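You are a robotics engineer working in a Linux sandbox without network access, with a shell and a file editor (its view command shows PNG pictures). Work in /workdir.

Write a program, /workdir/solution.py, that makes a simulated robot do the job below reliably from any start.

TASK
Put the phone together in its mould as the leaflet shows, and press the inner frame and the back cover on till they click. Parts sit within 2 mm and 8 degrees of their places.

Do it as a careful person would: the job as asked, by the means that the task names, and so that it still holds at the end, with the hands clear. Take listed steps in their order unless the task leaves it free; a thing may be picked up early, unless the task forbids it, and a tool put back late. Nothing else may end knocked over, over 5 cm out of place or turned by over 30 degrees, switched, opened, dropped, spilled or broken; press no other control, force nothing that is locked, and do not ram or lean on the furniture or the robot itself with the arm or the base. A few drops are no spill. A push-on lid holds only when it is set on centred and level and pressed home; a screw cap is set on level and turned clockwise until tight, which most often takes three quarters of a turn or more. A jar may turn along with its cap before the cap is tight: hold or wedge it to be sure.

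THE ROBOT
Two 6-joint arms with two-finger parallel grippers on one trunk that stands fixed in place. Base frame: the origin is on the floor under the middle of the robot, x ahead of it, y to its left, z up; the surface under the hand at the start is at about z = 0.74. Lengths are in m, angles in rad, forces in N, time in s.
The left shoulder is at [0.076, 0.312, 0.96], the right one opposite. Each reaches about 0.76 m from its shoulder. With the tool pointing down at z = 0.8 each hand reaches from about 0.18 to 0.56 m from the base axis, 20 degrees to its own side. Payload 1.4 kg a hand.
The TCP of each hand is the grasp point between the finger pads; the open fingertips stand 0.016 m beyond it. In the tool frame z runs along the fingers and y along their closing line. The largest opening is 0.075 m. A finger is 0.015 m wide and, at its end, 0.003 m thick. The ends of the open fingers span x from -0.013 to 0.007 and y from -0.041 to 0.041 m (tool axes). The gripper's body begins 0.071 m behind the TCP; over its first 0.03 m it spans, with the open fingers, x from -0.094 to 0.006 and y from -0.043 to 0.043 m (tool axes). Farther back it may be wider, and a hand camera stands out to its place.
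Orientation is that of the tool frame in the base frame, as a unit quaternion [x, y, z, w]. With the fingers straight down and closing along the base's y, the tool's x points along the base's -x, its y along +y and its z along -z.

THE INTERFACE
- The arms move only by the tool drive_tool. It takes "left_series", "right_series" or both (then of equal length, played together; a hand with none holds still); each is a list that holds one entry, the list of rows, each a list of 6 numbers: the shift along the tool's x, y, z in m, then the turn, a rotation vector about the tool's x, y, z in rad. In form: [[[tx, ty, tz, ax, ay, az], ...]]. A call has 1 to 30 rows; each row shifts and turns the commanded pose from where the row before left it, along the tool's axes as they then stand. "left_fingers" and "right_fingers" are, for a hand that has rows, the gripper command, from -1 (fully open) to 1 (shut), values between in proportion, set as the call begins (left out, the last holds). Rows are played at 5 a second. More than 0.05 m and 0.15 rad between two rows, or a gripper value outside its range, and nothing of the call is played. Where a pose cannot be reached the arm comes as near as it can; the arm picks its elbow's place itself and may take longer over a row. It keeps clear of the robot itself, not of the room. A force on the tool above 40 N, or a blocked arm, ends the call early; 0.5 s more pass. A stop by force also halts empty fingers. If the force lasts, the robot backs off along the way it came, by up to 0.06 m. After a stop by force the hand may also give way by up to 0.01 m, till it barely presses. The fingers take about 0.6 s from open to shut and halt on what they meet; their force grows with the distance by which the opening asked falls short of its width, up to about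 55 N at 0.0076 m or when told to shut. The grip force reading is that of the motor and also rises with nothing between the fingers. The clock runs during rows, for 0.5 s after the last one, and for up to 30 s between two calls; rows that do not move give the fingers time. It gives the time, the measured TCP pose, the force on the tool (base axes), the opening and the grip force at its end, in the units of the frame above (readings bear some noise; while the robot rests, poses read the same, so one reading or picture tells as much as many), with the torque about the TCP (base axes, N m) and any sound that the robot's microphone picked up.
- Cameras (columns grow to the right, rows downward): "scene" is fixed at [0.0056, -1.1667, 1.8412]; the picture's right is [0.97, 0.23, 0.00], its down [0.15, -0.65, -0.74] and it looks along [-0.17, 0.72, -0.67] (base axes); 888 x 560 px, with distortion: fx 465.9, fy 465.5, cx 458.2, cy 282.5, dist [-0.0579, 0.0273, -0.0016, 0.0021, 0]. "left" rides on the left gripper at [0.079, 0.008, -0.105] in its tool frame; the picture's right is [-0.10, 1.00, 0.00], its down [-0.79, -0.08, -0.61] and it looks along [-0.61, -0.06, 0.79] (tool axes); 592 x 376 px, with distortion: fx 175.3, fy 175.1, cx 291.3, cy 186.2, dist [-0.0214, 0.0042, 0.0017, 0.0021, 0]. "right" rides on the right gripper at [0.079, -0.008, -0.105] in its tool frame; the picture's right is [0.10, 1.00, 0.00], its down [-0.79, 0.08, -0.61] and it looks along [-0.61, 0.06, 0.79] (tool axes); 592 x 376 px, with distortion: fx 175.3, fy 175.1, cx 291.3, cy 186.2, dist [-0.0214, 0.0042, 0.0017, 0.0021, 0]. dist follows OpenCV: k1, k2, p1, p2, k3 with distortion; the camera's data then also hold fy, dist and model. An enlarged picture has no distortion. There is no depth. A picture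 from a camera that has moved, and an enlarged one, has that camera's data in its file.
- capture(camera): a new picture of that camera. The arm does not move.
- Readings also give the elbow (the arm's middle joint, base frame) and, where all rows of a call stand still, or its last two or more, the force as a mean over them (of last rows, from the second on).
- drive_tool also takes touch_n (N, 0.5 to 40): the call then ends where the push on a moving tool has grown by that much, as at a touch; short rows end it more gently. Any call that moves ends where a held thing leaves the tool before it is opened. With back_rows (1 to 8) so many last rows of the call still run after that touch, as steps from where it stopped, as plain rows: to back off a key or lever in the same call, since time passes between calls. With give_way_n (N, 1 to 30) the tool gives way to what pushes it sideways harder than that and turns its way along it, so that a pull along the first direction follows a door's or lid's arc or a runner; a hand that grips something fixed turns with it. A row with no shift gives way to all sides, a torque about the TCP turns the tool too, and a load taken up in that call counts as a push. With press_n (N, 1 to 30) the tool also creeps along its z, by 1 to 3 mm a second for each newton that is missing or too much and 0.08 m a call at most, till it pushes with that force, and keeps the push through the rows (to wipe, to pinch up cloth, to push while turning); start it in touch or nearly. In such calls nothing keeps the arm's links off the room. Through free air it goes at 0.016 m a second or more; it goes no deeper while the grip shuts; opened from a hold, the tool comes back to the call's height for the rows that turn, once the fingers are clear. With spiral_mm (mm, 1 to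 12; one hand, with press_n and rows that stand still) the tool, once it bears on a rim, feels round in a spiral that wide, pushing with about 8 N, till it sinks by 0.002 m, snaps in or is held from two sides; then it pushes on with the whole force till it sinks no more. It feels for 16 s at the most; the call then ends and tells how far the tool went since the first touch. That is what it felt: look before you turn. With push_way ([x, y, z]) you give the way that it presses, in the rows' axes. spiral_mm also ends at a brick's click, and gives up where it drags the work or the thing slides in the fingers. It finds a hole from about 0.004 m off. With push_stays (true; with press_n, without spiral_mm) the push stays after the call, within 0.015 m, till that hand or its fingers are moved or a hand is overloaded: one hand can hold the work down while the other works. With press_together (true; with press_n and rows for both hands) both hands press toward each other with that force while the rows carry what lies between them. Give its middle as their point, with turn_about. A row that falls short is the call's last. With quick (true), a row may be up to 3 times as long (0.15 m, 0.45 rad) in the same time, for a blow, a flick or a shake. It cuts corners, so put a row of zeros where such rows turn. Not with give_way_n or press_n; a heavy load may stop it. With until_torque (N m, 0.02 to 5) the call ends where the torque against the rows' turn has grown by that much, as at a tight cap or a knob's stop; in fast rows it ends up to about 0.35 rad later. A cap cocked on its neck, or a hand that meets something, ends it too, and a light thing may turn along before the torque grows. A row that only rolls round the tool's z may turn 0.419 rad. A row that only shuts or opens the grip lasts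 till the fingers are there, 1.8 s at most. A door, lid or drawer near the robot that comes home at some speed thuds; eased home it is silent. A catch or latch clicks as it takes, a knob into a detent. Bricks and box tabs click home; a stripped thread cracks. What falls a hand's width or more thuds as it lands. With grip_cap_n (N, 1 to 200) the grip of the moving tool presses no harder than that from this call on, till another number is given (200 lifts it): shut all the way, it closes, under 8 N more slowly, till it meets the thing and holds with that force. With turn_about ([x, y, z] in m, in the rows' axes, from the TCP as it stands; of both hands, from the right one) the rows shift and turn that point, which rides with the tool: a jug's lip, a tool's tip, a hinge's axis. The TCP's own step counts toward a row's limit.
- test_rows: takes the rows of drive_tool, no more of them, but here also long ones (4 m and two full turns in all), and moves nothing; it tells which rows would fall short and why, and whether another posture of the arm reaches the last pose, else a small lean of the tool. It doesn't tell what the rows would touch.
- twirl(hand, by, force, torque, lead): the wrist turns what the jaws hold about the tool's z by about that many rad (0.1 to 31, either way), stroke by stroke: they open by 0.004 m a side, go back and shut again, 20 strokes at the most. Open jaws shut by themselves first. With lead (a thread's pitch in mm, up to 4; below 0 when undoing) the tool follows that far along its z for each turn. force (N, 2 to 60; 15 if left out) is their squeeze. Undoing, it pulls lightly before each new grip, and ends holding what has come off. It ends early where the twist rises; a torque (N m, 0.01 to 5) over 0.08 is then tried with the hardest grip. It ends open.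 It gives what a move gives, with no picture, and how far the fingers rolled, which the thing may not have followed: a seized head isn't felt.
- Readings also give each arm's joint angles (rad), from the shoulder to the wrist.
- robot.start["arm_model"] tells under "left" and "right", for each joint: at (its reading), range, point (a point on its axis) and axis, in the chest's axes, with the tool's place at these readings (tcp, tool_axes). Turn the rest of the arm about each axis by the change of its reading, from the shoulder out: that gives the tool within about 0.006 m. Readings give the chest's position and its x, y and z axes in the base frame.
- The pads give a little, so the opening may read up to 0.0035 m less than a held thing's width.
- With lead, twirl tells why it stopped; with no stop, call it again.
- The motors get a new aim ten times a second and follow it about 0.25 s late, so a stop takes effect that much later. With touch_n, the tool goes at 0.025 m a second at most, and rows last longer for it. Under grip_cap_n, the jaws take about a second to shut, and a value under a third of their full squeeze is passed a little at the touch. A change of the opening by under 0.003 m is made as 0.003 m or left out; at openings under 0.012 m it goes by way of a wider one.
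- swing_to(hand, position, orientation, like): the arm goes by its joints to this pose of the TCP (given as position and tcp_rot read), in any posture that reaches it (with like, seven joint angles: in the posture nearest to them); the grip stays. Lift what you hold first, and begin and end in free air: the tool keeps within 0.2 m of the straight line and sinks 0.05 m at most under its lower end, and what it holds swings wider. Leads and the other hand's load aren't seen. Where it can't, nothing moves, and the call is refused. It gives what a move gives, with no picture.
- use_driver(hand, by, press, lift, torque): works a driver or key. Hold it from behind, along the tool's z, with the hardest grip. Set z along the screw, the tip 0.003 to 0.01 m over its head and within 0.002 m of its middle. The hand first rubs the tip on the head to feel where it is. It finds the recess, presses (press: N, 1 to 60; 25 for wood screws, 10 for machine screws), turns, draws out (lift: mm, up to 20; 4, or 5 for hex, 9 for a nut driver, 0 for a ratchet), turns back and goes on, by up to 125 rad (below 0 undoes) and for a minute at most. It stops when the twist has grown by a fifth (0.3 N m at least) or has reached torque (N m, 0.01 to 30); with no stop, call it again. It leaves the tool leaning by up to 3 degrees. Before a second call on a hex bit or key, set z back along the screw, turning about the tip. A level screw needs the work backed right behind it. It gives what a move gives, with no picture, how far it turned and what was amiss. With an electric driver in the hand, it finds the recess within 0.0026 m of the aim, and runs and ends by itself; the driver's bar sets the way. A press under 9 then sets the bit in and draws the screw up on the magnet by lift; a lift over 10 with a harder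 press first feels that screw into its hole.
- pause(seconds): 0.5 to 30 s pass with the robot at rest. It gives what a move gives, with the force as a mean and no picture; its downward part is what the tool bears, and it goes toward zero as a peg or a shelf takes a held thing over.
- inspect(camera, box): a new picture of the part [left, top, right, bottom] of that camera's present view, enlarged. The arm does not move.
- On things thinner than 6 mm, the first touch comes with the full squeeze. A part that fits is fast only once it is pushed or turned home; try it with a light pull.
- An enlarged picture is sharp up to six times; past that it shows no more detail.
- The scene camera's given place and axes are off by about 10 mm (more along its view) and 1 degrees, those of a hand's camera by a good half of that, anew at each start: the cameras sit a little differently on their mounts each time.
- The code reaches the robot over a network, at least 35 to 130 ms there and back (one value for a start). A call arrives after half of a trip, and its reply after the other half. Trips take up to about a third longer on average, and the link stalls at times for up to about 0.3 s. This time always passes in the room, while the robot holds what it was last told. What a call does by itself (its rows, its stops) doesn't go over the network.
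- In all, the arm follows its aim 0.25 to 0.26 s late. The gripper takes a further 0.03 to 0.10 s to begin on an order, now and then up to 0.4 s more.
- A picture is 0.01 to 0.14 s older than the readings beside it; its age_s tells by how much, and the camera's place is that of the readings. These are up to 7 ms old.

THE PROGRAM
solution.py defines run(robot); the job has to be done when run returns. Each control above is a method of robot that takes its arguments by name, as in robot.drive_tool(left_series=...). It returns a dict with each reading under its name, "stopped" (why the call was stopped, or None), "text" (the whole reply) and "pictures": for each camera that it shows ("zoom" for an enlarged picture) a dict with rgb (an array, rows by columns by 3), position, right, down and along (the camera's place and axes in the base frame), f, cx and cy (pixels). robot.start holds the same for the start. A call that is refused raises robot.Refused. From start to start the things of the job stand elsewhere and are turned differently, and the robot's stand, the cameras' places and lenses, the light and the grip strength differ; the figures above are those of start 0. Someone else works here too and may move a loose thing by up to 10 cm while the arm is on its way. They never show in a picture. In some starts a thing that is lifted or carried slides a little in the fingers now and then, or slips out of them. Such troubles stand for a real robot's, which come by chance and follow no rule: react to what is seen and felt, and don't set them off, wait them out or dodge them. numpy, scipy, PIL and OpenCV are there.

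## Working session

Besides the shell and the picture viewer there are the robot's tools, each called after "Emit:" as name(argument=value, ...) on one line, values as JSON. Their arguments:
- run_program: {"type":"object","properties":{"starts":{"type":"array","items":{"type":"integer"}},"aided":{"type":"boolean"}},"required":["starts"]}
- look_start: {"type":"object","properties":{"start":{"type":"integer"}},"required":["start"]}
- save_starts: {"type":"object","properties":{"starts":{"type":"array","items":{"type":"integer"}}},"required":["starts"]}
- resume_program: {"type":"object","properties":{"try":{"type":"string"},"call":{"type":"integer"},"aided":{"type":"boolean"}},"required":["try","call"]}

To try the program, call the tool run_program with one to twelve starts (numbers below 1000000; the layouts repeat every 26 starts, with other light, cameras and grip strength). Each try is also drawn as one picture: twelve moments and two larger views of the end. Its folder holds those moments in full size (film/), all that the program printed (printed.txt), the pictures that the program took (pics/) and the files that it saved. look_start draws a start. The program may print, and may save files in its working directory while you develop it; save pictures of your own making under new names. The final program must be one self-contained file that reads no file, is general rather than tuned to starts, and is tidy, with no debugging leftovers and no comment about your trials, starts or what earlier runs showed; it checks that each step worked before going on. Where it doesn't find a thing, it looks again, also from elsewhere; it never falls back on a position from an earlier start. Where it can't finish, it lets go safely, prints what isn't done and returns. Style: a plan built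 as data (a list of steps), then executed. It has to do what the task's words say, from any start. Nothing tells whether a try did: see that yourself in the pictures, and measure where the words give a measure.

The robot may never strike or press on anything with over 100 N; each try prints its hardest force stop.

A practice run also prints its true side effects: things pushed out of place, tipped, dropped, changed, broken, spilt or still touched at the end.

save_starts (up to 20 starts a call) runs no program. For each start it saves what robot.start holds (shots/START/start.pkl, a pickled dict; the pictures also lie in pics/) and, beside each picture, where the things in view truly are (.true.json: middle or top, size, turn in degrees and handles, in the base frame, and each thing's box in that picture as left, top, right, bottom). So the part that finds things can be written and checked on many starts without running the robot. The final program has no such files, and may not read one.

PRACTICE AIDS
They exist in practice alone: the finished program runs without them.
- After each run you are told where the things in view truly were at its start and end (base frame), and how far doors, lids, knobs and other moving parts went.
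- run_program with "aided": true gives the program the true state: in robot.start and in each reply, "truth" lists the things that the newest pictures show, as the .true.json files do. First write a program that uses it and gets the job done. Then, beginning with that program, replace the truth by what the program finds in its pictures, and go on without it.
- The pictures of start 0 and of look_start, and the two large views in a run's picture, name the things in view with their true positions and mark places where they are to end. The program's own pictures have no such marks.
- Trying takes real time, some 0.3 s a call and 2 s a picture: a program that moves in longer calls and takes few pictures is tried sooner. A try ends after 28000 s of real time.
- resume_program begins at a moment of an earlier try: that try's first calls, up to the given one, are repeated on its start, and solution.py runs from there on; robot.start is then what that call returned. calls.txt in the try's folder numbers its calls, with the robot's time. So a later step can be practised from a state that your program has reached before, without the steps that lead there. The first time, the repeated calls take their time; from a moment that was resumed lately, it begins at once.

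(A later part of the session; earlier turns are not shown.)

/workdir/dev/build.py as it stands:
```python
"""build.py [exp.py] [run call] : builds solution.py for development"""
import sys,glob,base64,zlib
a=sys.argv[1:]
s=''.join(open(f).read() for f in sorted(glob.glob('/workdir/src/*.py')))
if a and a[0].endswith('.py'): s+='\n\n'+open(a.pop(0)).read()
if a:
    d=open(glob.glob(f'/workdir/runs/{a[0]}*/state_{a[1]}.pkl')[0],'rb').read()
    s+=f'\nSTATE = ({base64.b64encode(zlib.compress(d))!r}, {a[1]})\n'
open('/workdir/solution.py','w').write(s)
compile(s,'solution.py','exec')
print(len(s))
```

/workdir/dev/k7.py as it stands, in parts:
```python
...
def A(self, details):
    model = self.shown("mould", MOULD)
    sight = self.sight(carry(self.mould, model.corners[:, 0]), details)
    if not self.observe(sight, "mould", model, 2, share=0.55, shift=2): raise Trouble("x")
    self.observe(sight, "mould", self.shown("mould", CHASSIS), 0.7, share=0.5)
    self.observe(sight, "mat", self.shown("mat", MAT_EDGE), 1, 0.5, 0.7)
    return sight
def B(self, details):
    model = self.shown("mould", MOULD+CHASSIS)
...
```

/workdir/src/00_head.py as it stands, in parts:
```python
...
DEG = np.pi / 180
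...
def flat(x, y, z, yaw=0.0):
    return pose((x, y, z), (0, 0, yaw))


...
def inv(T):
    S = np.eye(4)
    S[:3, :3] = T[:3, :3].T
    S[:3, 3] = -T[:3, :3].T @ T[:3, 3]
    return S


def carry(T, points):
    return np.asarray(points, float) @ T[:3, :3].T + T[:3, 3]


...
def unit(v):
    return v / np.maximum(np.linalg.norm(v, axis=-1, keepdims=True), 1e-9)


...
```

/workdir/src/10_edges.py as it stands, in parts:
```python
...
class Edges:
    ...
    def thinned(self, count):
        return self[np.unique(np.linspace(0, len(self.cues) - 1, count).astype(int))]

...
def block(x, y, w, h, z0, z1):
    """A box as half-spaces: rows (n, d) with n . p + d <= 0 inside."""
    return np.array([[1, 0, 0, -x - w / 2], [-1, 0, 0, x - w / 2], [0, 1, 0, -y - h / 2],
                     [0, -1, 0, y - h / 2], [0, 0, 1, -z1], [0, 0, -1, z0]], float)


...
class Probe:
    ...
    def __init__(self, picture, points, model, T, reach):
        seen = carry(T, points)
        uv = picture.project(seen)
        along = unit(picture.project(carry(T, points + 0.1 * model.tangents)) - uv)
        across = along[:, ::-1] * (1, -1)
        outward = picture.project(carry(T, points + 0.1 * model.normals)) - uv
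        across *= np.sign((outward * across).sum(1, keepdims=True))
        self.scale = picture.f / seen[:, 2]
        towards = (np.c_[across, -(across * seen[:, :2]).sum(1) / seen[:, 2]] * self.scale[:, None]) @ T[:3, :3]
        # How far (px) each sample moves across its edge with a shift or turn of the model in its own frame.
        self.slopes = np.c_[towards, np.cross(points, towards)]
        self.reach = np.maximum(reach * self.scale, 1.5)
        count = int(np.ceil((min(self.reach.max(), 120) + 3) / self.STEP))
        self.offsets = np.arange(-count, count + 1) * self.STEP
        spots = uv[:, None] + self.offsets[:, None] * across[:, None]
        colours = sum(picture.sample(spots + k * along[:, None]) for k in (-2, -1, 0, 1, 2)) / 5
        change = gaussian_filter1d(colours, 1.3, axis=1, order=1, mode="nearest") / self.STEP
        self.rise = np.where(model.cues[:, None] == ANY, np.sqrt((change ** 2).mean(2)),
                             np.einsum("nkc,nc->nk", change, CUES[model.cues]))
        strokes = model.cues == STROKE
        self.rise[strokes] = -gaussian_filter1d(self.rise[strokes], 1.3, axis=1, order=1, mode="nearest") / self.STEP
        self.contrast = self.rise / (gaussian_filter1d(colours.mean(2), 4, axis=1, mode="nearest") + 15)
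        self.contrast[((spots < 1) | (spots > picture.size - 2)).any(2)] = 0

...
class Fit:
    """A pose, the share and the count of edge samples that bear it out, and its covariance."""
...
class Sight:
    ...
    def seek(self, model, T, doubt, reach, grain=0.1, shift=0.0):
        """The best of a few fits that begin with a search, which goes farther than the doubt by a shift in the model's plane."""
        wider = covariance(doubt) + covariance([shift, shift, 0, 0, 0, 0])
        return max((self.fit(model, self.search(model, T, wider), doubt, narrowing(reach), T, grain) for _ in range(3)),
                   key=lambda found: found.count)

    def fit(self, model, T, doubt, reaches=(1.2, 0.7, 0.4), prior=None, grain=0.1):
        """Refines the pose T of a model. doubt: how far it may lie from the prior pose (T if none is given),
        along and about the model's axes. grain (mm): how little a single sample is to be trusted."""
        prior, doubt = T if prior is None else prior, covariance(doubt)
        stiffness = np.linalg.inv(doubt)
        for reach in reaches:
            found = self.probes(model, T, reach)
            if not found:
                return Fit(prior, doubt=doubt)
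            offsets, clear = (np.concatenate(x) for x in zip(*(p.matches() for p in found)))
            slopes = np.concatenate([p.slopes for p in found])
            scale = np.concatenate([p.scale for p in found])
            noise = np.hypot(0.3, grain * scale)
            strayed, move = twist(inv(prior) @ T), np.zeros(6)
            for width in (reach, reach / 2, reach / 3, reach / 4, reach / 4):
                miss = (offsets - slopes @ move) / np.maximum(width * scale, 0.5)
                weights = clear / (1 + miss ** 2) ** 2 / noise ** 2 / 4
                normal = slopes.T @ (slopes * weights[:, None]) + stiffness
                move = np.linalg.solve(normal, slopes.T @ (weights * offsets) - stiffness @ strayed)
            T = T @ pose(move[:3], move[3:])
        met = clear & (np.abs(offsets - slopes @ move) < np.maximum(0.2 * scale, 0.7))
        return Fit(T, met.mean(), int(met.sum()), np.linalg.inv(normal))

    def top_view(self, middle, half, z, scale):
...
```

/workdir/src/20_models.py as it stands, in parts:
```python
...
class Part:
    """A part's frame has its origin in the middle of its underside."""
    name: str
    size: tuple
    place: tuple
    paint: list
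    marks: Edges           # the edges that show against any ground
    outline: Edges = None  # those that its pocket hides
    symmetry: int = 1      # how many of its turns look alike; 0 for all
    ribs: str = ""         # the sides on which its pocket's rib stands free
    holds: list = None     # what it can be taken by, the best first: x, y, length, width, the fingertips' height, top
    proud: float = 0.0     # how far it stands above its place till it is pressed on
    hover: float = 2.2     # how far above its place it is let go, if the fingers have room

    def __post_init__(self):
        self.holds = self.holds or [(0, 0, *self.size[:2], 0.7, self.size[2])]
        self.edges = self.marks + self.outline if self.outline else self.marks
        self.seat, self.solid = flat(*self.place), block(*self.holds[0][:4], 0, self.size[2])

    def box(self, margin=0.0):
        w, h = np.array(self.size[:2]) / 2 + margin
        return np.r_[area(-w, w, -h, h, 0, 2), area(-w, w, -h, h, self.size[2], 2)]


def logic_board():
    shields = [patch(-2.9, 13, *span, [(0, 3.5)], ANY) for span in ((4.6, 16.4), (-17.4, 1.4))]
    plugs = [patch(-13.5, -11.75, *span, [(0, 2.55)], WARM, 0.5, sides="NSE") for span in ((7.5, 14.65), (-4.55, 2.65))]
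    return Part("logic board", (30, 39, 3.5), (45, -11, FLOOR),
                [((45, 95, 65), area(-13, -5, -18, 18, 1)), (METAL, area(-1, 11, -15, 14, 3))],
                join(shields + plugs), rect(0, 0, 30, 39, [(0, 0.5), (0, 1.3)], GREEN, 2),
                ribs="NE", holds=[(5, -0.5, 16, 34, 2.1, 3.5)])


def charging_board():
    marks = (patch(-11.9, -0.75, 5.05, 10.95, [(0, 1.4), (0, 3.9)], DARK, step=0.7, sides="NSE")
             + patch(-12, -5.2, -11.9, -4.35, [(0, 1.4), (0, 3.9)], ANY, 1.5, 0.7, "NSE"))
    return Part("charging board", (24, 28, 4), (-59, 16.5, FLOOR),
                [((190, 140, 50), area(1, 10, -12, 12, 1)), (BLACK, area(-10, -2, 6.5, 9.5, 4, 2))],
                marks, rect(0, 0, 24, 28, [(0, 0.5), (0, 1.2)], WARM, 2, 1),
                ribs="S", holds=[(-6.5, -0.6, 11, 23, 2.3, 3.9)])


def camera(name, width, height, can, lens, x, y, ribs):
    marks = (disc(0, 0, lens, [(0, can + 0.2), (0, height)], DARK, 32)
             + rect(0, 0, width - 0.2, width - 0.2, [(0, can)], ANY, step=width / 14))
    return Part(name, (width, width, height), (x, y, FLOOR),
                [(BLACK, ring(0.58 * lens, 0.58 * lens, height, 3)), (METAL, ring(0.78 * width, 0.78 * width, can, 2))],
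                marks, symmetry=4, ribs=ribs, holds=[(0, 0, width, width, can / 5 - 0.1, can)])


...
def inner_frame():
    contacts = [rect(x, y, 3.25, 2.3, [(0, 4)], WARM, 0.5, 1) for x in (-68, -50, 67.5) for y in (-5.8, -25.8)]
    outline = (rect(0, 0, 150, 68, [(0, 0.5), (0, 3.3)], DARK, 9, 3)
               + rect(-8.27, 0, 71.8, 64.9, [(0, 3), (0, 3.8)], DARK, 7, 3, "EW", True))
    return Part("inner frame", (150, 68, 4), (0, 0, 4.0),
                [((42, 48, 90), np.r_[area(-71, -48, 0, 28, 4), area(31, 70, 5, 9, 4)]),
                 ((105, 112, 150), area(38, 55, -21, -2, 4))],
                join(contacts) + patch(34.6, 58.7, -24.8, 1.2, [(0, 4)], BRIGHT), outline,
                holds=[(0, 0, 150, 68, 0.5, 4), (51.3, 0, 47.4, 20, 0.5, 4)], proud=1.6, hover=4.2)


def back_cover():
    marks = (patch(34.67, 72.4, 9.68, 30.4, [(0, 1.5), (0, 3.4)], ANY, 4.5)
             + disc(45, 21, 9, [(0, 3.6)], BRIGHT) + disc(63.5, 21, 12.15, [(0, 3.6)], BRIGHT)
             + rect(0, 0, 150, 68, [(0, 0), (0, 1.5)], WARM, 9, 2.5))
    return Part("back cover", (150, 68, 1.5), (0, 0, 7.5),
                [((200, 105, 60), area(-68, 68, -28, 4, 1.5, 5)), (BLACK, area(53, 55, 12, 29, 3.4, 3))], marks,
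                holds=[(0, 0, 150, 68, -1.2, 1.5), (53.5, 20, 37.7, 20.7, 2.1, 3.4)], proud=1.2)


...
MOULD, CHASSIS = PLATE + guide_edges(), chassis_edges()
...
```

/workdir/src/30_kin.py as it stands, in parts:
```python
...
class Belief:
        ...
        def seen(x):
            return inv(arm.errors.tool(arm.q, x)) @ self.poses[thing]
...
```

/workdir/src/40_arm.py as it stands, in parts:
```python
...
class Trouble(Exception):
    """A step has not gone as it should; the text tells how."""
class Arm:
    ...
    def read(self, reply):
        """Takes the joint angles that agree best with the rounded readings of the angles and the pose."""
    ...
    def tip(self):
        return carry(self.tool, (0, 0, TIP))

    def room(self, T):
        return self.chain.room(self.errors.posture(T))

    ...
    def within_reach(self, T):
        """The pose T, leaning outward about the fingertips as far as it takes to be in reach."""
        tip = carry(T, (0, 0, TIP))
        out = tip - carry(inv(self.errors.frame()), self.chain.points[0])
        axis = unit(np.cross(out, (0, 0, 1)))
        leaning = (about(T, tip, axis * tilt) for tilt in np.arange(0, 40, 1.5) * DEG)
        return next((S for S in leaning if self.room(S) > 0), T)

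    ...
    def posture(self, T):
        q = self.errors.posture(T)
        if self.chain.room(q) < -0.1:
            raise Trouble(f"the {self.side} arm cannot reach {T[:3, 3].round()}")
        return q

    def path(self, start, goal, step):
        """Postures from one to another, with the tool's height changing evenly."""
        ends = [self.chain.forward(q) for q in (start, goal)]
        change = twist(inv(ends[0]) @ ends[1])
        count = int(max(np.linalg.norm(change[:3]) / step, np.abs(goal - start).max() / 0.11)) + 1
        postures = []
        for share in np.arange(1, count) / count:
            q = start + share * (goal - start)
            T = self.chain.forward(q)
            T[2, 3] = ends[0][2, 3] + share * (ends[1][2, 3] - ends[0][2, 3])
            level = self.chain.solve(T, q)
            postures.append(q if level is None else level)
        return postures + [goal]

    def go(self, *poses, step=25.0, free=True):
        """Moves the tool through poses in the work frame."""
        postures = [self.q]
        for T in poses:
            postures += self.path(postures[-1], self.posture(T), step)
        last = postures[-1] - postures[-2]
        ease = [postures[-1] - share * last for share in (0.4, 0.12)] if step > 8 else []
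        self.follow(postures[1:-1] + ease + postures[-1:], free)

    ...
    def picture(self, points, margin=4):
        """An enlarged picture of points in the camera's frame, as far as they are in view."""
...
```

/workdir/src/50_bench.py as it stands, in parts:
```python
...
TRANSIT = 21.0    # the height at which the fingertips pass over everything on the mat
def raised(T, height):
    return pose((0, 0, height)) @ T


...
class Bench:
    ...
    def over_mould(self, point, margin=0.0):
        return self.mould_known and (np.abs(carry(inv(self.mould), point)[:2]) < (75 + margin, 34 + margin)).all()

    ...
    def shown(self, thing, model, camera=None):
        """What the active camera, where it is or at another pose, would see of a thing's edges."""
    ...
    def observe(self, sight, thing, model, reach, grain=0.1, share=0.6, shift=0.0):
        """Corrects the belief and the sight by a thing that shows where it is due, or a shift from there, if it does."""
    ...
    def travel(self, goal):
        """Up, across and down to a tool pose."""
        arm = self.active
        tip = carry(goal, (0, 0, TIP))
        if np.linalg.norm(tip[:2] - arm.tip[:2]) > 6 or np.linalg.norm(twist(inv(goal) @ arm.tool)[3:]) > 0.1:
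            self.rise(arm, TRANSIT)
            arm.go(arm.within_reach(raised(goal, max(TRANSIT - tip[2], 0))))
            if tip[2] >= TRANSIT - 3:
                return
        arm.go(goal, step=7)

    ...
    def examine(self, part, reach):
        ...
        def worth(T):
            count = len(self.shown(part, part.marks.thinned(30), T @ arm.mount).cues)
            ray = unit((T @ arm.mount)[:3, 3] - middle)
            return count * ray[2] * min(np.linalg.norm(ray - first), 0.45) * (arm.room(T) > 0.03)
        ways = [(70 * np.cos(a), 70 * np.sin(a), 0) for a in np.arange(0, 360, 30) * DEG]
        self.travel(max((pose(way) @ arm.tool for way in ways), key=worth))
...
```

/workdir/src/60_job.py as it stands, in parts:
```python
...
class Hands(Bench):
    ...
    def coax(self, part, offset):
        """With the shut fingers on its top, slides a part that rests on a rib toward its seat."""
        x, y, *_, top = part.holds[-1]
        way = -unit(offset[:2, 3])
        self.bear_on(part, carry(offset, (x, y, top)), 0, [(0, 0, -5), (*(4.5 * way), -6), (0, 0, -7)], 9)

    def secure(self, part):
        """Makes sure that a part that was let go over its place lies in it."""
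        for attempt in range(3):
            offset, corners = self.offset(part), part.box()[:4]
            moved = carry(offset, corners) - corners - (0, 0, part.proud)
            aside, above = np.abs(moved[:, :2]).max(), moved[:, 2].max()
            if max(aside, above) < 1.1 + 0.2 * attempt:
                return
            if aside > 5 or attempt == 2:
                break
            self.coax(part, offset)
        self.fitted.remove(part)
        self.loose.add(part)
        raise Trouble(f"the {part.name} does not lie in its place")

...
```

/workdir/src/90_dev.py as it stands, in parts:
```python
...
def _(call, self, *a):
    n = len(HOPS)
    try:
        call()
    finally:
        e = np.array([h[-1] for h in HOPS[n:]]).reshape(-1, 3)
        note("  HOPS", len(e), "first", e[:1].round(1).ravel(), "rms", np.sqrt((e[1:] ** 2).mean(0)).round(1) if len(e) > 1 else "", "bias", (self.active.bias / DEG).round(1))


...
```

```bash
cd /workdir && cp -r src dev/src_ctx8a && python3 - <<'E'
import re
def sub(f,a,b,n=1):
    s=open(f).read();assert s.count(a)>=1,(f,a);open(f,'w').write(s.replace(a,b) if n==0 else s.replace(a,b,n))
f='src/10_edges.py'
sub(f,'''        self.scale = picture.f / seen[:, 2]
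''','''        self.scale, self.endwise = picture.f / seen[:, 2], np.abs(model.normals[:, 0]) > 0.7
''')
sub(f,'''        return Fit(T, met.mean(), int(met.sum()), np.linalg.inv(normal))
''','''        # A model that lies off along one of its axes still meets all its edges that run that way.
        endwise = np.concatenate([p.endwise for p in found])
        poorer = min((met[kind].sum() + 5) / (kind.sum() + 5) for kind in (endwise, ~endwise))
        return Fit(T, min(met.mean(), 1.25 * poorer), int(met.sum()), np.linalg.inv(normal))
''')
sub(f,"T, grain) for _ in range(3)),","T, grain) for _ in range(5)),")
f='src/20_models.py'
sub(f,'''    holds: list = None     # what it can be taken by, the best first: x, y, length, width, the fingertips' height, top
''','''    holds: list = None     # what it can be taken by, the best first: x, y, length, width, the fingertips' height, top
    bulk: tuple = None     # where it has its full height: x, y, length, width
    top: tuple = None      # a point on which it can be pushed
''')
sub(f,'''        self.edges = self.marks + self.outline if self.outline else self.marks
        self.seat, self.solid = flat(*self.place), block(*self.holds[0][:4], 0, self.size[2])
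''','''        self.top = self.top or (0, 0, self.size[2])
        self.edges = self.marks + self.outline if self.outline else self.marks
        self.seat, self.solid = flat(*self.place), block(*(self.bulk or (0, 0, *self.size[:2])), 0, self.size[2])
''')
sub(f,'''ribs="NE", holds=[(5, -0.5, 16, 34, 2.1, 3.5)])''','''ribs="NE", holds=[(0, 0, 30, 39, 0.2, 1.3)], bulk=(5, -0.5, 16, 34), top=(3, -4, 3.5))''')
sub(f,'''ribs="S", holds=[(-6.5, -0.6, 11, 23, 2.3, 3.9)])''','''ribs="S", holds=[(0, 0, 24, 28, 0.2, 1.3)], bulk=(-6.5, -0.6, 11, 23), top=(3, 0, 1.3))''')
sub(f,"proud=1.6, hover=4.2)","top=(35, 5, 4), proud=1.6, hover=4.2)")
sub(f,"proud=1.2)","proud=1.4)")
f='src/50_bench.py'
sub(f,'''        model = self.shown("mould", MOULD)
        sight = self.sight(carry(self.mould, model.corners[:, 0]), details)
        if not self.observe(sight, "mould", model, 2, share=0.55, shift=2):
            self.mould_known = False
            raise Trouble("the mould is not where it was")
        self.observe(sight, "mould", self.shown("mould", CHASSIS), 0.7, share=0.5)
''','''        model = self.shown("mould", MOULD + CHASSIS)
        sight = self.sight(carry(self.mould, model.corners[:, 0]), details)
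        if not self.observe(sight, "mould", model, 1, share=0.5, shift=2):
            self.mould_known = False
            raise Trouble("the mould is not where it was")
''')
sub(f,'''            arm.go(arm.within_reach(raised(goal, max(TRANSIT - tip[2], 0))))
''','''            arm.go(arm.within_reach(raised(goal, max(TRANSIT - tip[2], 0))), arch=0.2)
''')
f='src/40_arm.py'
sub(f,'''    def path(self, start, goal, step):
        """Postures from one to another, with the tool's height changing evenly."""''','''    def path(self, start, goal, step, arch=0.0):
        """Postures from one to another, with the tool's height changing evenly, but for an arch over the way."""''')
sub(f,'''        postures = []
        for share in np.arange(1, count) / count:''','''        postures, arch = [], min(arch * np.linalg.norm(change[:3]), 20)
        for share in np.arange(1, count) / count:''')
sub(f,'''(ends[1][2, 3] - ends[0][2, 3])
''','''(ends[1][2, 3] - ends[0][2, 3]) + arch * np.sqrt(np.sin(np.pi * share))
''')
sub(f,"def go(self, *poses, step=25.0, free=True):","def go(self, *poses, step=25.0, arch=0.0, free=True):")
sub(f,"self.posture(T), step)","self.posture(T), step, arch)")
f='src/60_job.py'
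sub(f,'''        x, y, *_, top = part.holds[-1]
''','')
sub(f,"carry(offset, (x, y, top))","carry(offset, part.top)")
sub(f,"if max(aside, above) < 1.1 + 0.2 * attempt:","if max(aside, above) < 1.1 + 0.2 * attempt + 0.4 * bool(part.proud):")
f='src/90_dev.py'
sub(f,"(self.active.bias / DEG).round(1))","str((self.active.bias / DEG).round(1)))")
E
python3 dev/plan.py 4 0 18 9 3 2>&1 | grep "start\|board"; python3 dev/k7.py S 027_start5 028_start4 | cut -c1-200
```

```text
start 4 (393, -65, -90)
  logic board     r q  90 xy   0.0   0.0 z 0.2 roll  0 pitch   0 hover 2.2 cost 5.6 elbow 2.06 1.64 cpu 0.7
  charging board  l q  90 xy  -0.0 -11.2 z 0.2 roll -0 pitch   6 hover 2.9 cost 10.1 elbow 1.91 1.24 cpu 0.7
start 0 (443, 85, -90)
  logic board     l q  90 xy   0.0   0.0 z 0.2 roll -0 pitch   9 hover 2.2 cost 8.2 elbow 1.03 1.33 cpu 0.9
  charging board  l q   0 xy   9.6   0.0 z 0.2 roll  0 pitch   0 hover 2.9 cost 8.9 elbow 1.99 1.38 cpu 0.5
start 18 (493, 135, -90)
  logic board     l q  90 xy   0.0   0.0 z 0.2 roll  0 pitch  12 hover 2.2 cost 8.6 elbow 1.11 1.29 cpu 0.8
  charging board  l q   0 xy   9.6   0.0 z 0.2 roll  0 pitch   0 hover 2.9 cost 9.5 elbow 1.81 1.18 cpu 0.6
start 9 (493, -15, -90)
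  logic board     r q  90 xy   0.0   0.0 z 0.2 roll  0 pitch  12 hover 2.2 cost 8.1 elbow 1.75 1.17 cpu 1.1
  charging board  l q  90 xy  -0.0 -11.2 z 0.2 roll -0 pitch  15 hover 2.9 cost 12.0 elbow 1.79 1.07 cpu 1.1
start 3 (430, 338, -45)
  logic board     l q  90 xy   0.0   0.0 z 0.2 roll  0 pitch   0 hover 2.2 cost 6.5 elbow 1.23 1.55 cpu 0.7
  charging board  l q   0 xy   9.6   0.0 z 0.2 roll  0 pitch   0 hover 2.9 cost 8.0 elbow 2.34 1.81 cpu 0.5
start5 125 [-12. -18.  22.] None S 371:0.0/0.6 370:0.4/0.8 362:0.1/0.5
start5 126 [-74.  18.  25.] None S 230:0.1/0.6 234:0.0/0.6 0:171.8/9.0
S 174 >.3 [ 6  1  2 66] >.5 [ 1  1  1 18] >.8 [1 1 1 2] cpu 0.27
```

```bash
cd /workdir && python3 - <<'E'
def sub(f,a,b,n=1):
    s=open(f).read();assert s.count(a)>=1,(f,a);open(f,'w').write(s.replace(a,b,n))
f='src/50_bench.py'
sub(f,'''            count = len(self.shown(part, part.marks.thinned(30), T @ arm.mount).cues)
            ray = unit((T @ arm.mount)[:3, 3] - middle)
            return count * ray[2] * min(np.linalg.norm(ray - first), 0.45) * (arm.room(T) > 0.03)
''','''            camera = T @ arm.mount
            count = len(self.shown(part, part.marks.thinned(30), camera).cues)
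            bearings = len(self.shown("mould", MOULD, camera).cues) if self.over_mould(middle) else 1
            ray = unit(camera[:3, 3] - middle)
            return count * bearings * ray[2] * min(np.linalg.norm(ray - first), 0.45) * (arm.room(T) > 0.1)
''')
E
python3 dev/build.py
```

```text
88146
```

Emit:
run_program(starts=[113,122,107,119,108,104,124,116])

```text
start 113: the program ran to its end; ended at 1817 s after 1054 calls; force stops 0; side effects: none; picture: runs/029_start113/film.png
truly, at the start (base frame, m): green logic board middle [0.438, -0.165, 0.752], turned -87.0 degrees; yellow charging board middle [0.438, 0.125, 0.752], turned -94.0 degrees; large rear camera middle [0.498, -0.155, 0.753], turned -84.0 degrees; small rear camera middle [0.498, -0.215, 0.753], turned -92.0 degrees; earpiece middle [0.413, -0.22, 0.752], turned -94.0 degrees; loudspeaker middle [0.438, 0.185, 0.752], turned -84.0 degrees; slim battery middle [0.601, -0.015, 0.752], turned -87.0 degrees; dark blue inner frame middle [0.598, 0.133, 0.752], turned -90.0 degrees; orange back cover middle [0.598, -0.163, 0.752], turned -90.0 degrees
truly, at the end (base frame, m): green logic board middle [0.481, -0.06, 0.757], turned -90.0 degrees; yellow charging board middle [0.508, 0.044, 0.758], turned -90.0 degrees; large rear camera middle [0.512, -0.079, 0.758], turned -90.0 degrees; small rear camera middle [0.513, -0.06, 0.758], turned -90.0 degrees; earpiece middle [0.471, -0.083, 0.757], turned -90.0 degrees; loudspeaker middle [0.471, 0.044, 0.758], turned -90.0 degrees; slim battery middle [0.492, -0.007, 0.758], turned -90.0 degrees; dark blue inner frame middle [0.492, -0.015, 0.759], turned -90.0 degrees; orange back cover middle [0.598,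 -0.159, 0.752], turned -88.0 degrees
Trouble: the motor is not where it was
Trouble: the mat was not made out
Trouble: the mat was not made out
Trouble: the inner frame is not where it was
Trouble: the inner frame is not where it was
Trouble: the fingers did not shut on the inner frame
Trouble: the mat was not made out
Trouble: the mat was not made out
Trouble: the fingers did not shut on the back cover
Trouble: the fingers did not shut on the back cover
Trouble: the fingers did not shut on the back cover
Trouble: the fingers did not shut on the back cover
Trouble: the fingers did not shut on the back cover
Trouble: the fingers did not shut on the back cover
Trouble: the fingers did not shut on the back cover
Not done: lay the back cover on; press the back cover on

start 122: the program ran to its end; ended at 2159 s after 1296 calls; force stops 0; side effects: none; picture: runs/029_start122/film.png
truly, at the start (base frame, m): green logic board middle [0.438, -0.015, 0.752], turned -87.0 degrees; yellow charging board middle [0.438, 0.275, 0.752], turned -94.0 degrees; large rear camera middle [0.498, -0.005, 0.753], turned -84.0 degrees; earpiece middle [0.413, -0.07, 0.752], turned -94.0 degrees; loudspeaker middle [0.438, 0.335, 0.752], turned -84.0 degrees; slim battery middle [0.601, 0.135, 0.752], turned -87.0 degrees; dark blue inner frame middle [0.598, 0.283, 0.752], turned -90.0 degrees; orange back cover middle [0.598, -0.013, 0.752], turned -90.0 degrees
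truly, at the end (base frame, m): green logic board middle [0.481, 0.09, 0.757], turned -90.0 degrees; large rear camera middle [0.513, 0.072, 0.758], turned -90.0 degrees; earpiece middle [0.471, 0.067, 0.757], turned -90.0 degrees; slim battery middle [0.492, 0.143, 0.758], turned -90.0 degrees; dark blue inner frame middle [0.492, 0.135, 0.759], turned -90.0 degrees; orange back cover middle [0.606, -0.016, 0.752], turned -96.0 degrees; stripped phone chassis middle [0.492, 0.135, 0.755], turned -90.0 degrees; aluminium phone mould middle [0.492, 0.135, 0.753], turned -90.0 degrees
Trouble: the fingers did not shut on the charging board
Trouble: the small camera is not where it was
Trouble: there is no way to take the small camera
Trouble: there is no way to take the small camera
Trouble: the mould is not where it was
Trouble: the mat was not made out
Trouble: the mat was not made out
Trouble: the mat was not made out
Trouble: the mat was not made out
Trouble: the mat was not made out
Trouble: the inner frame has not clicked
Trouble: the mat was not made out
Trouble: the mat was not made out
Trouble: the fingers did not shut on the back cover
Trouble: the mat was not made out
Trouble: the fingers did not shut on the back cover
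Trouble: the fingers did not shut on the back cover
Trouble: the mat was not made out
Trouble: the fingers did not shut on the back cover
Trouble: the fingers did not shut on the back cover
Not done: lay the back cover on; press the back cover on

start 107: the program ran to its end; ended at 1139 s after 741 calls; force stops 0; side effects: none; picture: runs/029_start107/film.png
truly, at the start (base frame, m): green logic board middle [0.497, 0.193, 0.752], turned -42.0 degrees; yellow charging board middle [0.292, 0.398, 0.752], turned -49.0 degrees; large rear camera middle [0.532, 0.243, 0.753], turned -39.0 degrees; small rear camera middle [0.575, 0.2, 0.753], turned -47.0 degrees; earpiece middle [0.518, 0.136, 0.752], turned -49.0 degrees; loudspeaker middle [0.25, 0.441, 0.752], turned -39.0 degrees; vibration motor middle [0.334, 0.441, 0.752], turned -47.0 degrees; slim battery middle [0.506, 0.414, 0.752], turned -42.0 degrees; dark blue inner frame middle [0.4, 0.517, 0.752], turned -45.0 degrees; orange back cover middle [0.609, 0.308, 0.752], turned -45.0 degrees; stripped phone chassis middle [0.43, 0.338, 0.755], turned -45.0 degrees; aluminium phone mould middle [0.43, 0.338, 0.753], turned -45.0 degrees; blue parts mat middle [0.444, 0.352, 0.745], turned -45.0 degrees
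truly, at the end (base frame, m): green logic board middle [0.455, 0.299, 0.757], turned -45.0 degrees; yellow charging board middle [0.401, 0.392, 0.758], turned -45.0 degrees; loudspeaker middle [0.374, 0.365, 0.758], turned -45.0 degrees; vibration motor middle [0.385, 0.377, 0.757], turned -51.0 degrees; slim battery middle [0.425, 0.344, 0.758], turned -45.0 degrees; dark blue inner frame middle [0.43, 0.338, 0.759], turned -45.0 degrees; orange back cover middle [0.43, 0.338, 0.763], turned -45.0 degrees; stripped phone chassis middle [0.43, 0.338, 0.755], turned -45.0 degrees; aluminium phone mould middle [0.43, 0.338, 0.753], turned -45.0 degrees; blue parts mat middle [0.444, 0.352, 0.745], turned -45.0 degrees
Trouble: the mat was not made out
Trouble: the motor is not where it was
Trouble: there is no way to take the motor
The phone is put together.

start 119: the program ran to its end; ended at 1584 s after 908 calls; force stops 0; side effects: none; picture: runs/029_start119/film.png
truly, at the start (base frame, m): green logic board middle [0.438, -0.115, 0.752], turned -87.0 degrees; yellow charging board middle [0.438, 0.175, 0.752], turned -94.0 degrees; large rear camera middle [0.498, -0.105, 0.753], turned -84.0 degrees; small rear camera middle [0.498, -0.165, 0.753], turned -92.0 degrees; earpiece middle [0.413, -0.17, 0.752], turned -94.0 degrees; loudspeaker middle [0.438, 0.235, 0.752], turned -84.0 degrees; slim battery middle [0.601, 0.035, 0.752], turned -87.0 degrees; dark blue inner frame middle [0.598, 0.183, 0.752], turned -90.0 degrees; orange back cover middle [0.598, -0.113, 0.752], turned -90.0 degrees; stripped phone chassis middle [0.493, 0.035, 0.755], turned -90.0 degrees; aluminium phone mould middle [0.493, 0.035, 0.753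], turned -90.0 degrees; blue parts mat middle [0.513, 0.035, 0.745], turned -90.0 degrees
truly, at the end (base frame, m): green logic board middle [0.482, -0.01, 0.757], turned -90.0 degrees; yellow charging board middle [0.509, 0.094, 0.758], turned -90.0 degrees; large rear camera middle [0.515, -0.028, 0.758], turned -90.0 degrees; small rear camera middle [0.515, -0.01, 0.758], turned -90.0 degrees; earpiece middle [0.473, -0.033, 0.757], turned -89.0 degrees; loudspeaker middle [0.471, 0.094, 0.758], turned -90.0 degrees; slim battery middle [0.493, 0.043, 0.758], turned -90.0 degrees; dark blue inner frame middle [0.493, 0.035, 0.76], turned -90.0 degrees; orange back cover middle [0.597, -0.105, 0.752], turned -87.0 degrees
Trouble: the mat was not made out
Trouble: the fingers did not shut on the back cover
Trouble: the fingers did not shut on the back cover
Trouble: the mat was not made out
Trouble: the fingers did not shut on the back cover
Trouble: the fingers did not shut on the back cover
Trouble: the mat was not made out
Trouble: the fingers did not shut on the back cover
Trouble: the fingers did not shut on the back cover
Trouble: the fingers did not shut on the back cover
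Not done: lay the back cover on; press the back cover on

start 108: the program ran to its end; ended at 929 s after 585 calls; force stops 0; side effects: none; picture: runs/029_start108/film.png
truly, at the start (base frame, m): green logic board middle [0.338, -0.215, 0.752], turned -87.0 degrees; yellow charging board middle [0.338, 0.075, 0.752], turned -94.0 degrees; large rear camera middle [0.398, -0.205, 0.753], turned -84.0 degrees; small rear camera middle [0.398, -0.265, 0.753], turned -92.0 degrees; tiny selfie camera middle [0.353, -0.27, 0.752], turned -87.0 degrees; earpiece middle [0.313, -0.27, 0.752], turned -94.0 degrees; loudspeaker middle [0.338, 0.135, 0.752], turned -84.0 degrees; vibration motor middle [0.398, 0.075, 0.752], turned -92.0 degrees; slim battery middle [0.501, -0.065, 0.752], turned -87.0 degrees; dark blue inner frame middle [0.498, 0.083, 0.752], turned -90.0 degrees; orange back cover middle [0.498, -0.213, 0.752], turned -90.0 degrees; stripped phone chassis middle [0.393, -0.065, 0.755], turned -90.0 degrees; aluminium phone mould middle [0.393, -0.065, 0.753], turned -90.0 degrees; blue parts mat middle [0.413, -0.065, 0.745], turned -90.0 degrees
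truly, at the end (base frame, m): yellow charging board middle [0.41, -0.006, 0.758], turned -90.0 degrees; large rear camera middle [0.413, -0.129, 0.758], turned -89.0 degrees; loudspeaker middle [0.372, -0.006, 0.758], turned -91.0 degrees; vibration motor middle [0.388, -0.006, 0.757], turned -93.0 degrees; slim battery middle [0.393, -0.057, 0.758], turned -90.0 degrees; dark blue inner frame middle [0.393, -0.065, 0.759], turned -90.0 degrees; orange back cover middle [0.393, -0.065, 0.763], turned -90.0 degrees
The phone is put together.

start 104: the program ran to its end; ended at 1376 s after 816 calls; force stops 0; side effects: none; picture: runs/029_start104/film.png
truly, at the start (base frame, m): green logic board middle [0.388, -0.065, 0.752], turned -87.0 degrees; yellow charging board middle [0.388, 0.225, 0.752], turned -94.0 degrees; large rear camera middle [0.448, -0.055, 0.753], turned -84.0 degrees; small rear camera middle [0.448, -0.115, 0.753], turned -92.0 degrees; tiny selfie camera middle [0.403, -0.12, 0.752], turned -87.0 degrees; earpiece middle [0.363, -0.12, 0.752], turned -94.0 degrees; loudspeaker middle [0.388, 0.285, 0.752], turned -84.0 degrees; slim battery middle [0.551, 0.085, 0.752], turned -87.0 degrees; dark blue inner frame middle [0.548, 0.233, 0.752], turned -90.0 degrees; orange back cover middle [0.548, -0.063, 0.752], turned -90.0 degrees; stripped phone chassis middle [0.443, 0.085, 0.755], turned -90.0 degrees; aluminium phone mould middle [0.443, 0.085, 0.753], turned -90.0 degrees; blue parts mat middle [0.463, 0.085, 0.745], turned -90.0 degrees; phone leaflet middle [0.743, -0.023, 0.873], turned -82.0 degrees
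truly, at the end (base frame, m): green logic board middle [0.431, 0.041, 0.757], turned -90.0 degrees; yellow charging board middle [0.458, 0.145, 0.758], turned -90.0 degrees; large rear camera middle [0.463, 0.022, 0.758], turned -90.0 degrees; small rear camera middle [0.463, 0.041, 0.758], turned -91.0 degrees; tiny selfie camera middle [0.439, 0.018, 0.758], turned -91.0 degrees; earpiece middle [0.421, 0.018, 0.757], turned -90.0 degrees; loudspeaker middle [0.421, 0.145, 0.758], turned -90.0 degrees; slim battery middle [0.442, 0.094, 0.758], turned -90.0 degrees; dark blue inner frame middle [0.442, 0.086, 0.759], turned -90.0 degrees; orange back cover middle [0.442, 0.086, 0.763], turned -90.0 degrees
Trouble: the left arm was stopped: stopped in row 1 (left hand): the held thing left the tool; the commanded pose is now the measured one
Trouble: the mat was not made out
Trouble: the inner frame has not clicked
Trouble: the fingers did not shut on the back cover
The phone is put together.

start 124: the program ran to its end; ended at 1843 s after 1079 calls; force stops 0; side effects: none; picture: runs/029_start124/film.png
truly, at the start (base frame, m): green logic board middle [0.438, -0.115, 0.752], turned -87.0 degrees; yellow charging board middle [0.438, 0.175, 0.752], turned -94.0 degrees; large rear camera middle [0.498, -0.105, 0.753], turned -84.0 degrees; small rear camera middle [0.498, -0.165, 0.753], turned -92.0 degrees; earpiece middle [0.413, -0.17, 0.752], turned -94.0 degrees; loudspeaker middle [0.438, 0.235, 0.752], turned -84.0 degrees; slim battery middle [0.601, 0.035, 0.752], turned -87.0 degrees; dark blue inner frame middle [0.598, 0.183, 0.752], turned -90.0 degrees; orange back cover middle [0.598, -0.113, 0.752], turned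 -90.0 degrees; stripped phone chassis middle [0.493, 0.035, 0.755], turned -90.0 degrees; aluminium phone mould middle [0.493, 0.035, 0.753], turned -90.0 degrees; blue parts mat middle [0.513, 0.035, 0.745], turned -90.0 degrees
truly, at the end (base frame, m): green logic board middle [0.483, -0.01, 0.757], turned -90.0 degrees; yellow charging board middle [0.51, 0.094, 0.758], turned -89.0 degrees; large rear camera middle [0.515, -0.029, 0.758], turned -90.0 degrees; small rear camera middle [0.515, -0.01, 0.758], turned -90.0 degrees; earpiece middle [0.473, -0.033, 0.757], turned -90.0 degrees; loudspeaker middle [0.472, 0.094, 0.758], turned -90.0 degrees; slim battery middle [0.493, 0.043, 0.758], turned -90.0 degrees; dark blue inner frame middle [0.493, 0.035, 0.759], turned -90.0 degrees; orange back cover middle [0.595, -0.1, 0.752], turned -91.0 degrees
Trouble: the large camera is not where it was
Trouble: the mat was not made out
Trouble: the mat was not made out
Trouble: the mat was not made out
Trouble: the mat was not made out
Trouble: the fingers did not shut on the back cover
Trouble: the fingers did not shut on the back cover
Trouble: the fingers did not shut on the back cover
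Trouble: the fingers did not shut on the back cover
Trouble: the fingers did not shut on the back cover
Trouble: the fingers did not shut on the back cover
Trouble: the fingers did not shut on the back cover
Trouble: the fingers did not shut on the back cover
Trouble: the fingers did not shut on the back cover
Not done: lay the back cover on; press the back cover on

start 116: the program ran to its end; ended at 892 s after 618 calls; force stops 0; side effects: none; picture: runs/029_start116/film.png
truly, at the start (base frame, m): green logic board middle [0.497, 0.193, 0.752], turned -42.0 degrees; yellow charging board middle [0.292, 0.398, 0.752], turned -49.0 degrees; large rear camera middle [0.532, 0.243, 0.753], turned -39.0 degrees; loudspeaker middle [0.25, 0.441, 0.752], turned -39.0 degrees; vibration motor middle [0.334, 0.441, 0.752], turned -47.0 degrees; slim battery middle [0.506, 0.414, 0.752], turned -42.0 degrees; dark blue inner frame middle [0.4, 0.517, 0.752], turned -45.0 degrees; orange back cover middle [0.609, 0.308, 0.752], turned -45.0 degrees; stripped phone chassis middle [0.43, 0.338, 0.755], turned -45.0 degrees; aluminium phone mould middle [0.43, 0.338, 0.753], turned -45.0 degrees; blue parts mat middle [0.444, 0.352, 0.745], turned -45.0 degrees
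truly, at the end (base frame, m): yellow charging board middle [0.4, 0.392, 0.758], turned -45.0 degrees; large rear camera middle [0.491, 0.309, 0.758], turned -45.0 degrees; loudspeaker middle [0.374, 0.365, 0.758], turned -45.0 degrees; vibration motor middle [0.385, 0.377, 0.757], turned -51.0 degrees; slim battery middle [0.425, 0.344, 0.758], turned -45.0 degrees; dark blue inner frame middle [0.43, 0.339, 0.759], turned -45.0 degrees; orange back cover middle [0.43, 0.339, 0.763], turned -45.0 degrees; stripped phone chassis middle [0.43, 0.339, 0.755], turned -45.0 degrees; aluminium phone mould middle [0.43, 0.338, 0.753], turned -45.0 degrees; blue parts mat middle [0.444, 0.352, 0.745], turned -45.0 degrees
Trouble: the mat was not made out
Trouble: the mat was not made out
The phone is put together.
```

```bash
cd /workdir; grep -h -A200 "STATE back cover" runs/029_start119/log.txt | cut -c1-210 | head -64
```

```text
STATE back cover 663
PICK back cover right spot [53.50 20.00 2.10 0.00 0.00 90.00] roll/pitch [ -0. -27.] elbows (0.92 1.20) cost 16.62 cpu 8.88 c 663
  L123r t1175 c669 tip [201.9 110.5  23.3] d [0.7 2.3 3. ] all 0.89/258 mat 1.00/149 bac 0.87/223 [147.98 84.92 -3.20 0.00 0.00 -0.28] 
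  L124r t1180 c673 tip [199.5 106.7   2.8] d [-1.3 -0.4 -0.2] all 0.59/130 mat 0.98/91 !bac 0.69/174 [148.06 85.12 -3.29 -0.01 0.01 -0.38] bac 0.72/181 [148.03 85.13 -3.20 0.00 0.00 -0.42] 
  L125r t1184 c676 tip [200.3 106.8   1.5] d [-0.7  0.1  0.7] all 0.80/175 mat 1.00/91 !bac 0.71/179 [148.04 85.35 -3.43 0.01 0.01 -0.42] bac 0.72/181 [147.94 85.19 -3.20 0.00 0.00 -0.38] 
  HOPS 2 first [-0.7 -1.1 -2.2] rms [0.7 1.7 0.3] bias [ 0.   0.1 -0.3  0.1 -0.  -0.1]
  CLOSED at [-1.71 1.29 0.36 0.11 0.18 -0.05] opening 34.80 of 37.70
TROUBLE the fingers did not shut on the back cover c 678
STATE back cover 680
  L126r t1198 c688 tip [194.4 -49.3 149.7] d [ 0.1  0.4 -1.2] all 0.91/648 mat 1.00/426 mou 0.93/269 rul 1.00/86 
cand back cover ((0.89 146.74 85.34 -3.99 0.51) (0.44 18.38 1.66 -7.44 -179.78) (0.27 250.89 127.74 1.68 -172.12))
  L127r t1205 c691 tip [192.3 -47.2  32.6] d [0.5 1.1 0.2] all 0.83/429 mat 0.78/264 mou 0.93/161 rul 0.93/68 bac 0.93/204 [146.59 87.37 -3.98 -0.72 0.18 1.05] 
  L128r t1208 c694 tip [227.7  15.3  33.2] d [-0.   0.4  0.4] all 0.87/436 mat 0.71/192 mou 0.95/241 bac 0.86/201 [146.55 86.20 -3.63 -0.82 -0.11 0.30] 
PICK back cover right spot [53.50 20.00 2.10 0.00 0.00 90.00] roll/pitch [ -0. -27.] elbows (0.90 1.21) cost 16.40 cpu 8.76 c 694
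  L129r t1221 c698 tip [198.7 109.8  26.3] d [-0.4  0.5  1. ] all 0.60/179 !mat 0.50/78 !mou 0.31/4 bac 1.00/255 [146.61 85.96 -3.20 0.00 0.00 0.62] 
  L130r t1226 c702 tip [200.3 109.4   2.6] d [-0.1 -0.6 -0.9] all 0.84/184 mat 0.92/84 bac 0.81/203 [146.63 85.94 -3.20 0.00 0.00 0.66] 
  L131r t1232 c706 tip [200.3 111.    1.6] d [-0.   0.2  0.3] all 0.85/185 mat 0.94/84 bac 0.79/200 [146.61 85.92 -3.20 0.00 0.00 0.61] 
  HOPS 3 first [ 0.6 -0.1 -1.7] rms [0.5 1.8 0.1] bias [-0.   0.1  0.1 -0.2  0.1 -0.1]
  CLOSED at [0.91 -0.42 0.46 0.02 0.05 -0.25] opening 35.00 of 37.70
TROUBLE the fingers did not shut on the back cover c 708
STATE back cover 710
  L132r t1246 c718 tip [194.9 -51.4 150.5] d [ 0.6 -1.1 -1. ] all 0.97/698 mat 1.00/429 mou 0.94/273 rul 1.00/88 
cand back cover ((0.89 146.31 85.28 -3.95 1.04) (0.45 1.81 15.84 -26.55 -179.80) (0.25 118.31 49.99 4.63 -157.52))
  L133r t1253 c721 tip [193.5 -48.   33.3] d [0.4 1.1 0.6] all 0.84/432 mat 0.78/269 mou 0.93/163 rul 0.92/68 bac 0.92/206 [146.12 86.92 -3.67 -0.81 0.10 1.39] 
  L134r t1256 c724 tip [225.8  11.1  35. ] d [-0.2  0.3  0.5] all 0.87/444 mat 0.76/199 mou 0.96/250 bac 0.87/202 [146.10 85.88 -3.48 -0.90 -0.12 0.78] 
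PICK back cover right spot [53.50 20.00 2.10 0.00 0.00 90.00] roll/pitch [ -0. -27.] elbows (0.89 1.21) cost 16.41 cpu 8.69 c 724
  L135r t1269 c728 tip [198.4 109.7  21.7] d [-0.9  0.1 -0. ] all 0.70/192 mat 0.67/91 !mou 0.75/9 bac 0.99/254 [146.18 85.56 -3.20 0.00 0.00 1.06] 
  L136r t1274 c732 tip [198.5 108.9   3.3] d [-1.6 -0.6 -0.4] all 0.72/162 mat 0.93/89 bac 0.80/202 [146.21 85.58 -3.20 0.00 0.00 1.04] 
TROUBLE the mat was not made out c 736
  L137r t1280 c736 tip [198.5 108.9   0.8] d [0. 0. 0.] !all 0.09/93 
  HOPS 3 first [ 0.9 -0.7 -1.5] rms [0.6 0.9 0.6] bias [-0.1  0.3 -0.6  0.2  0.1 -0.1]
STATE back cover 738
PICK back cover right spot [53.50 20.00 2.10 0.00 0.00 90.00] roll/pitch [ -0. -27.] elbows (0.89 1.20) cost 16.42 cpu 8.74 c 738
  L138r t1295 c742 tip [202.4 110.3  16.8] d [1.5 0.1 0.2] all 0.84/219 mat 0.71/88 bac 1.00/256 [146.17 85.58 -3.20 0.00 0.00 1.11] 
  L139r t1300 c746 tip [199.6 111.7   7.9] d [-0.5 -0.   0.4] all 0.87/193 mat 0.96/89 bac 0.81/205 [146.16 85.60 -3.20 0.00 0.00 1.11] 
  L140r t1303 c749 tip [199.9 111.2   1.8] d [1.  0.1 0.2] all 0.79/172 mat 0.96/88 bac 0.77/195 [146.12 85.62 -3.20 0.00 0.00 1.10] 
  L141r t1315 c755 tip [199.3 111.3   1.6] d [-0.7  0.  -0. ] all 0.53/147 mat 0.74/73 bac 0.80/202 [146.14 85.62 -3.20 0.00 0.00 1.10] 
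  HOPS 6 first [1.  1.4 2.3] rms [1.1 0.8 0.9] bias [ 0.  -0.  -0.2 -0.   0.  -0.1]
  CLOSED at [0.99 -0.11 0.39 0.11 -0.25 -0.24] opening 35.00 of 37.70
TROUBLE the fingers did not shut on the back cover c 757
STATE back cover 759
  L142r t1329 c767 tip [193.8 -51.6 151.2] d [ 0.3 -0.7 -1. ] all 0.95/681 mat 1.00/428 mou 0.91/265 rul 1.00/88 
cand back cover ((0.90 144.47 84.86 -3.94 1.78) (0.50 12.33 2.59 -9.01 -179.84) (0.26 97.82 50.80 -12.02 -164.67))
  L143r t1336 c770 tip [188.9 -47.2  35.4] d [-0.7  0.8  0.8] all 0.84/446 mat 0.80/291 mou 0.92/160 rul 0.85/69 bac 0.92/194 [144.12 86.94 -3.90 -0.77 0.19 2.35] 
  L144r t1339 c773 tip [123.1 -49.3  32.7] d [ 1.8  0.4 -1.1] all 0.82/469 mat 0.85/300 mou 0.80/170 rul 0.87/65 bac 0.88/185 [144.28 85.94 -3.37 -0.85 -0.08 1.68] 
PICK back cover right spot [53.50 20.00 2.10 0.00 0.00 90.00] roll/pitch [ -0. -27.] elbows (0.87 1.20) cost 16.50 cpu 8.92 c 773
  L145r t1353 c777 tip [193.8 113.3  25.8] d [-2.9  1.   2.3] all 0.62/170 !mat 0.52/73 !mou 0.00/0 bac 1.00/255 [144.34 85.67 -3.20 0.00 0.00 1.99] 
  L146r t1358 c781 tip [196.5 110.4   5.2] d [-0.2 -0.  -0. ] all 0.83/195 mat 0.83/85 bac 0.89/226 [144.33 85.64 -3.20 0.00 0.00 2.04] 
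  L147r t1387 c793 tip [196.9 111.6   1.5] d [-0.3 -0.6 -0.4] all 0.80/181 mat 0.84/81 bac 0.84/212 [144.29 85.67 -3.20 0.00 0.00 2.03] 
  HOPS 11 first [-0.3 -0.7  0.1] rms [1.  1.5 1.3] bias [ 0.   0.2  0.3 -0.5  0.1 -0.2]
  CLOSED at [0.39 0.04 0.32 0.15 -0.05 0.24] opening 35.00 of 37.70
TROUBLE the fingers did not shut on the back cover c 795
STATE back cover 797
  L148r t1400 c805 tip [193.  -49.6 148.5] d [ 0.8 -1.3 -1. ] all 0.95/677 mat 1.00/425 mou 0.90/262 rul 1.00/86 
cand back cover ((0.89 143.49 84.20 -3.93 2.20) (0.50 12.49 2.37 -8.72 -179.89) (0.26 96.77 51.13 0.70 -153.04))
  L149r t1408 c808 tip [193.  -52.6  32.7] d [0.8 0.7 0.6] all 0.84/437 mat 0.80/283 mou 0.92/154 rul 0.88/72 bac 0.92/207 [143.29 86.00 -3.81 -0.81 0.13 2.68] 
  L150r t1411 c811 tip [224.8   7.3  32.4] d [-0.6  0.4  0.4] all 0.82/421 !mat 0.55/179 mou 0.93/243 bac 0.91/209 [143.22 85.09 -3.60 -0.88 -0.12 2.05] 
PICK back cover right spot [53.50 20.00 2.10 0.00 0.00 90.00] roll/pitch [ -0. -27.] elbows (0.88 1.21) cost 16.47 cpu 9.16 c 811
  L151r t1425 c815 tip [195.8 111.4  22.4] d [-1.1  0.5  0.3] all 0.61/176 !mat 0.59/86 !mou 0.69/10 bac 1.00/256 [143.33 84.72 -3.20 0.00 0.00 2.35] 
  L152r t1430 c819 tip [196.9 110.7   4.1] d [0.3 0.2 0.1] all 0.83/203 mat 0.76/87 bac 0.92/232 [143.33 84.69 -3.20 0.00 0.00 2.35] 
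TROUBLE the mat was not made out c 826
  L153r t1444 c826 tip [194.7 110.9   1.6] d [0. 0. 0.] !all 0.14/127 
  HOPS 6 first [ 0.8  0.  -1.2] rms [0.6 0.9 0.9] bias [ 0.1 -0.1  0.3 -0.5  0.1 -0.2]
STATE back cover 828
```

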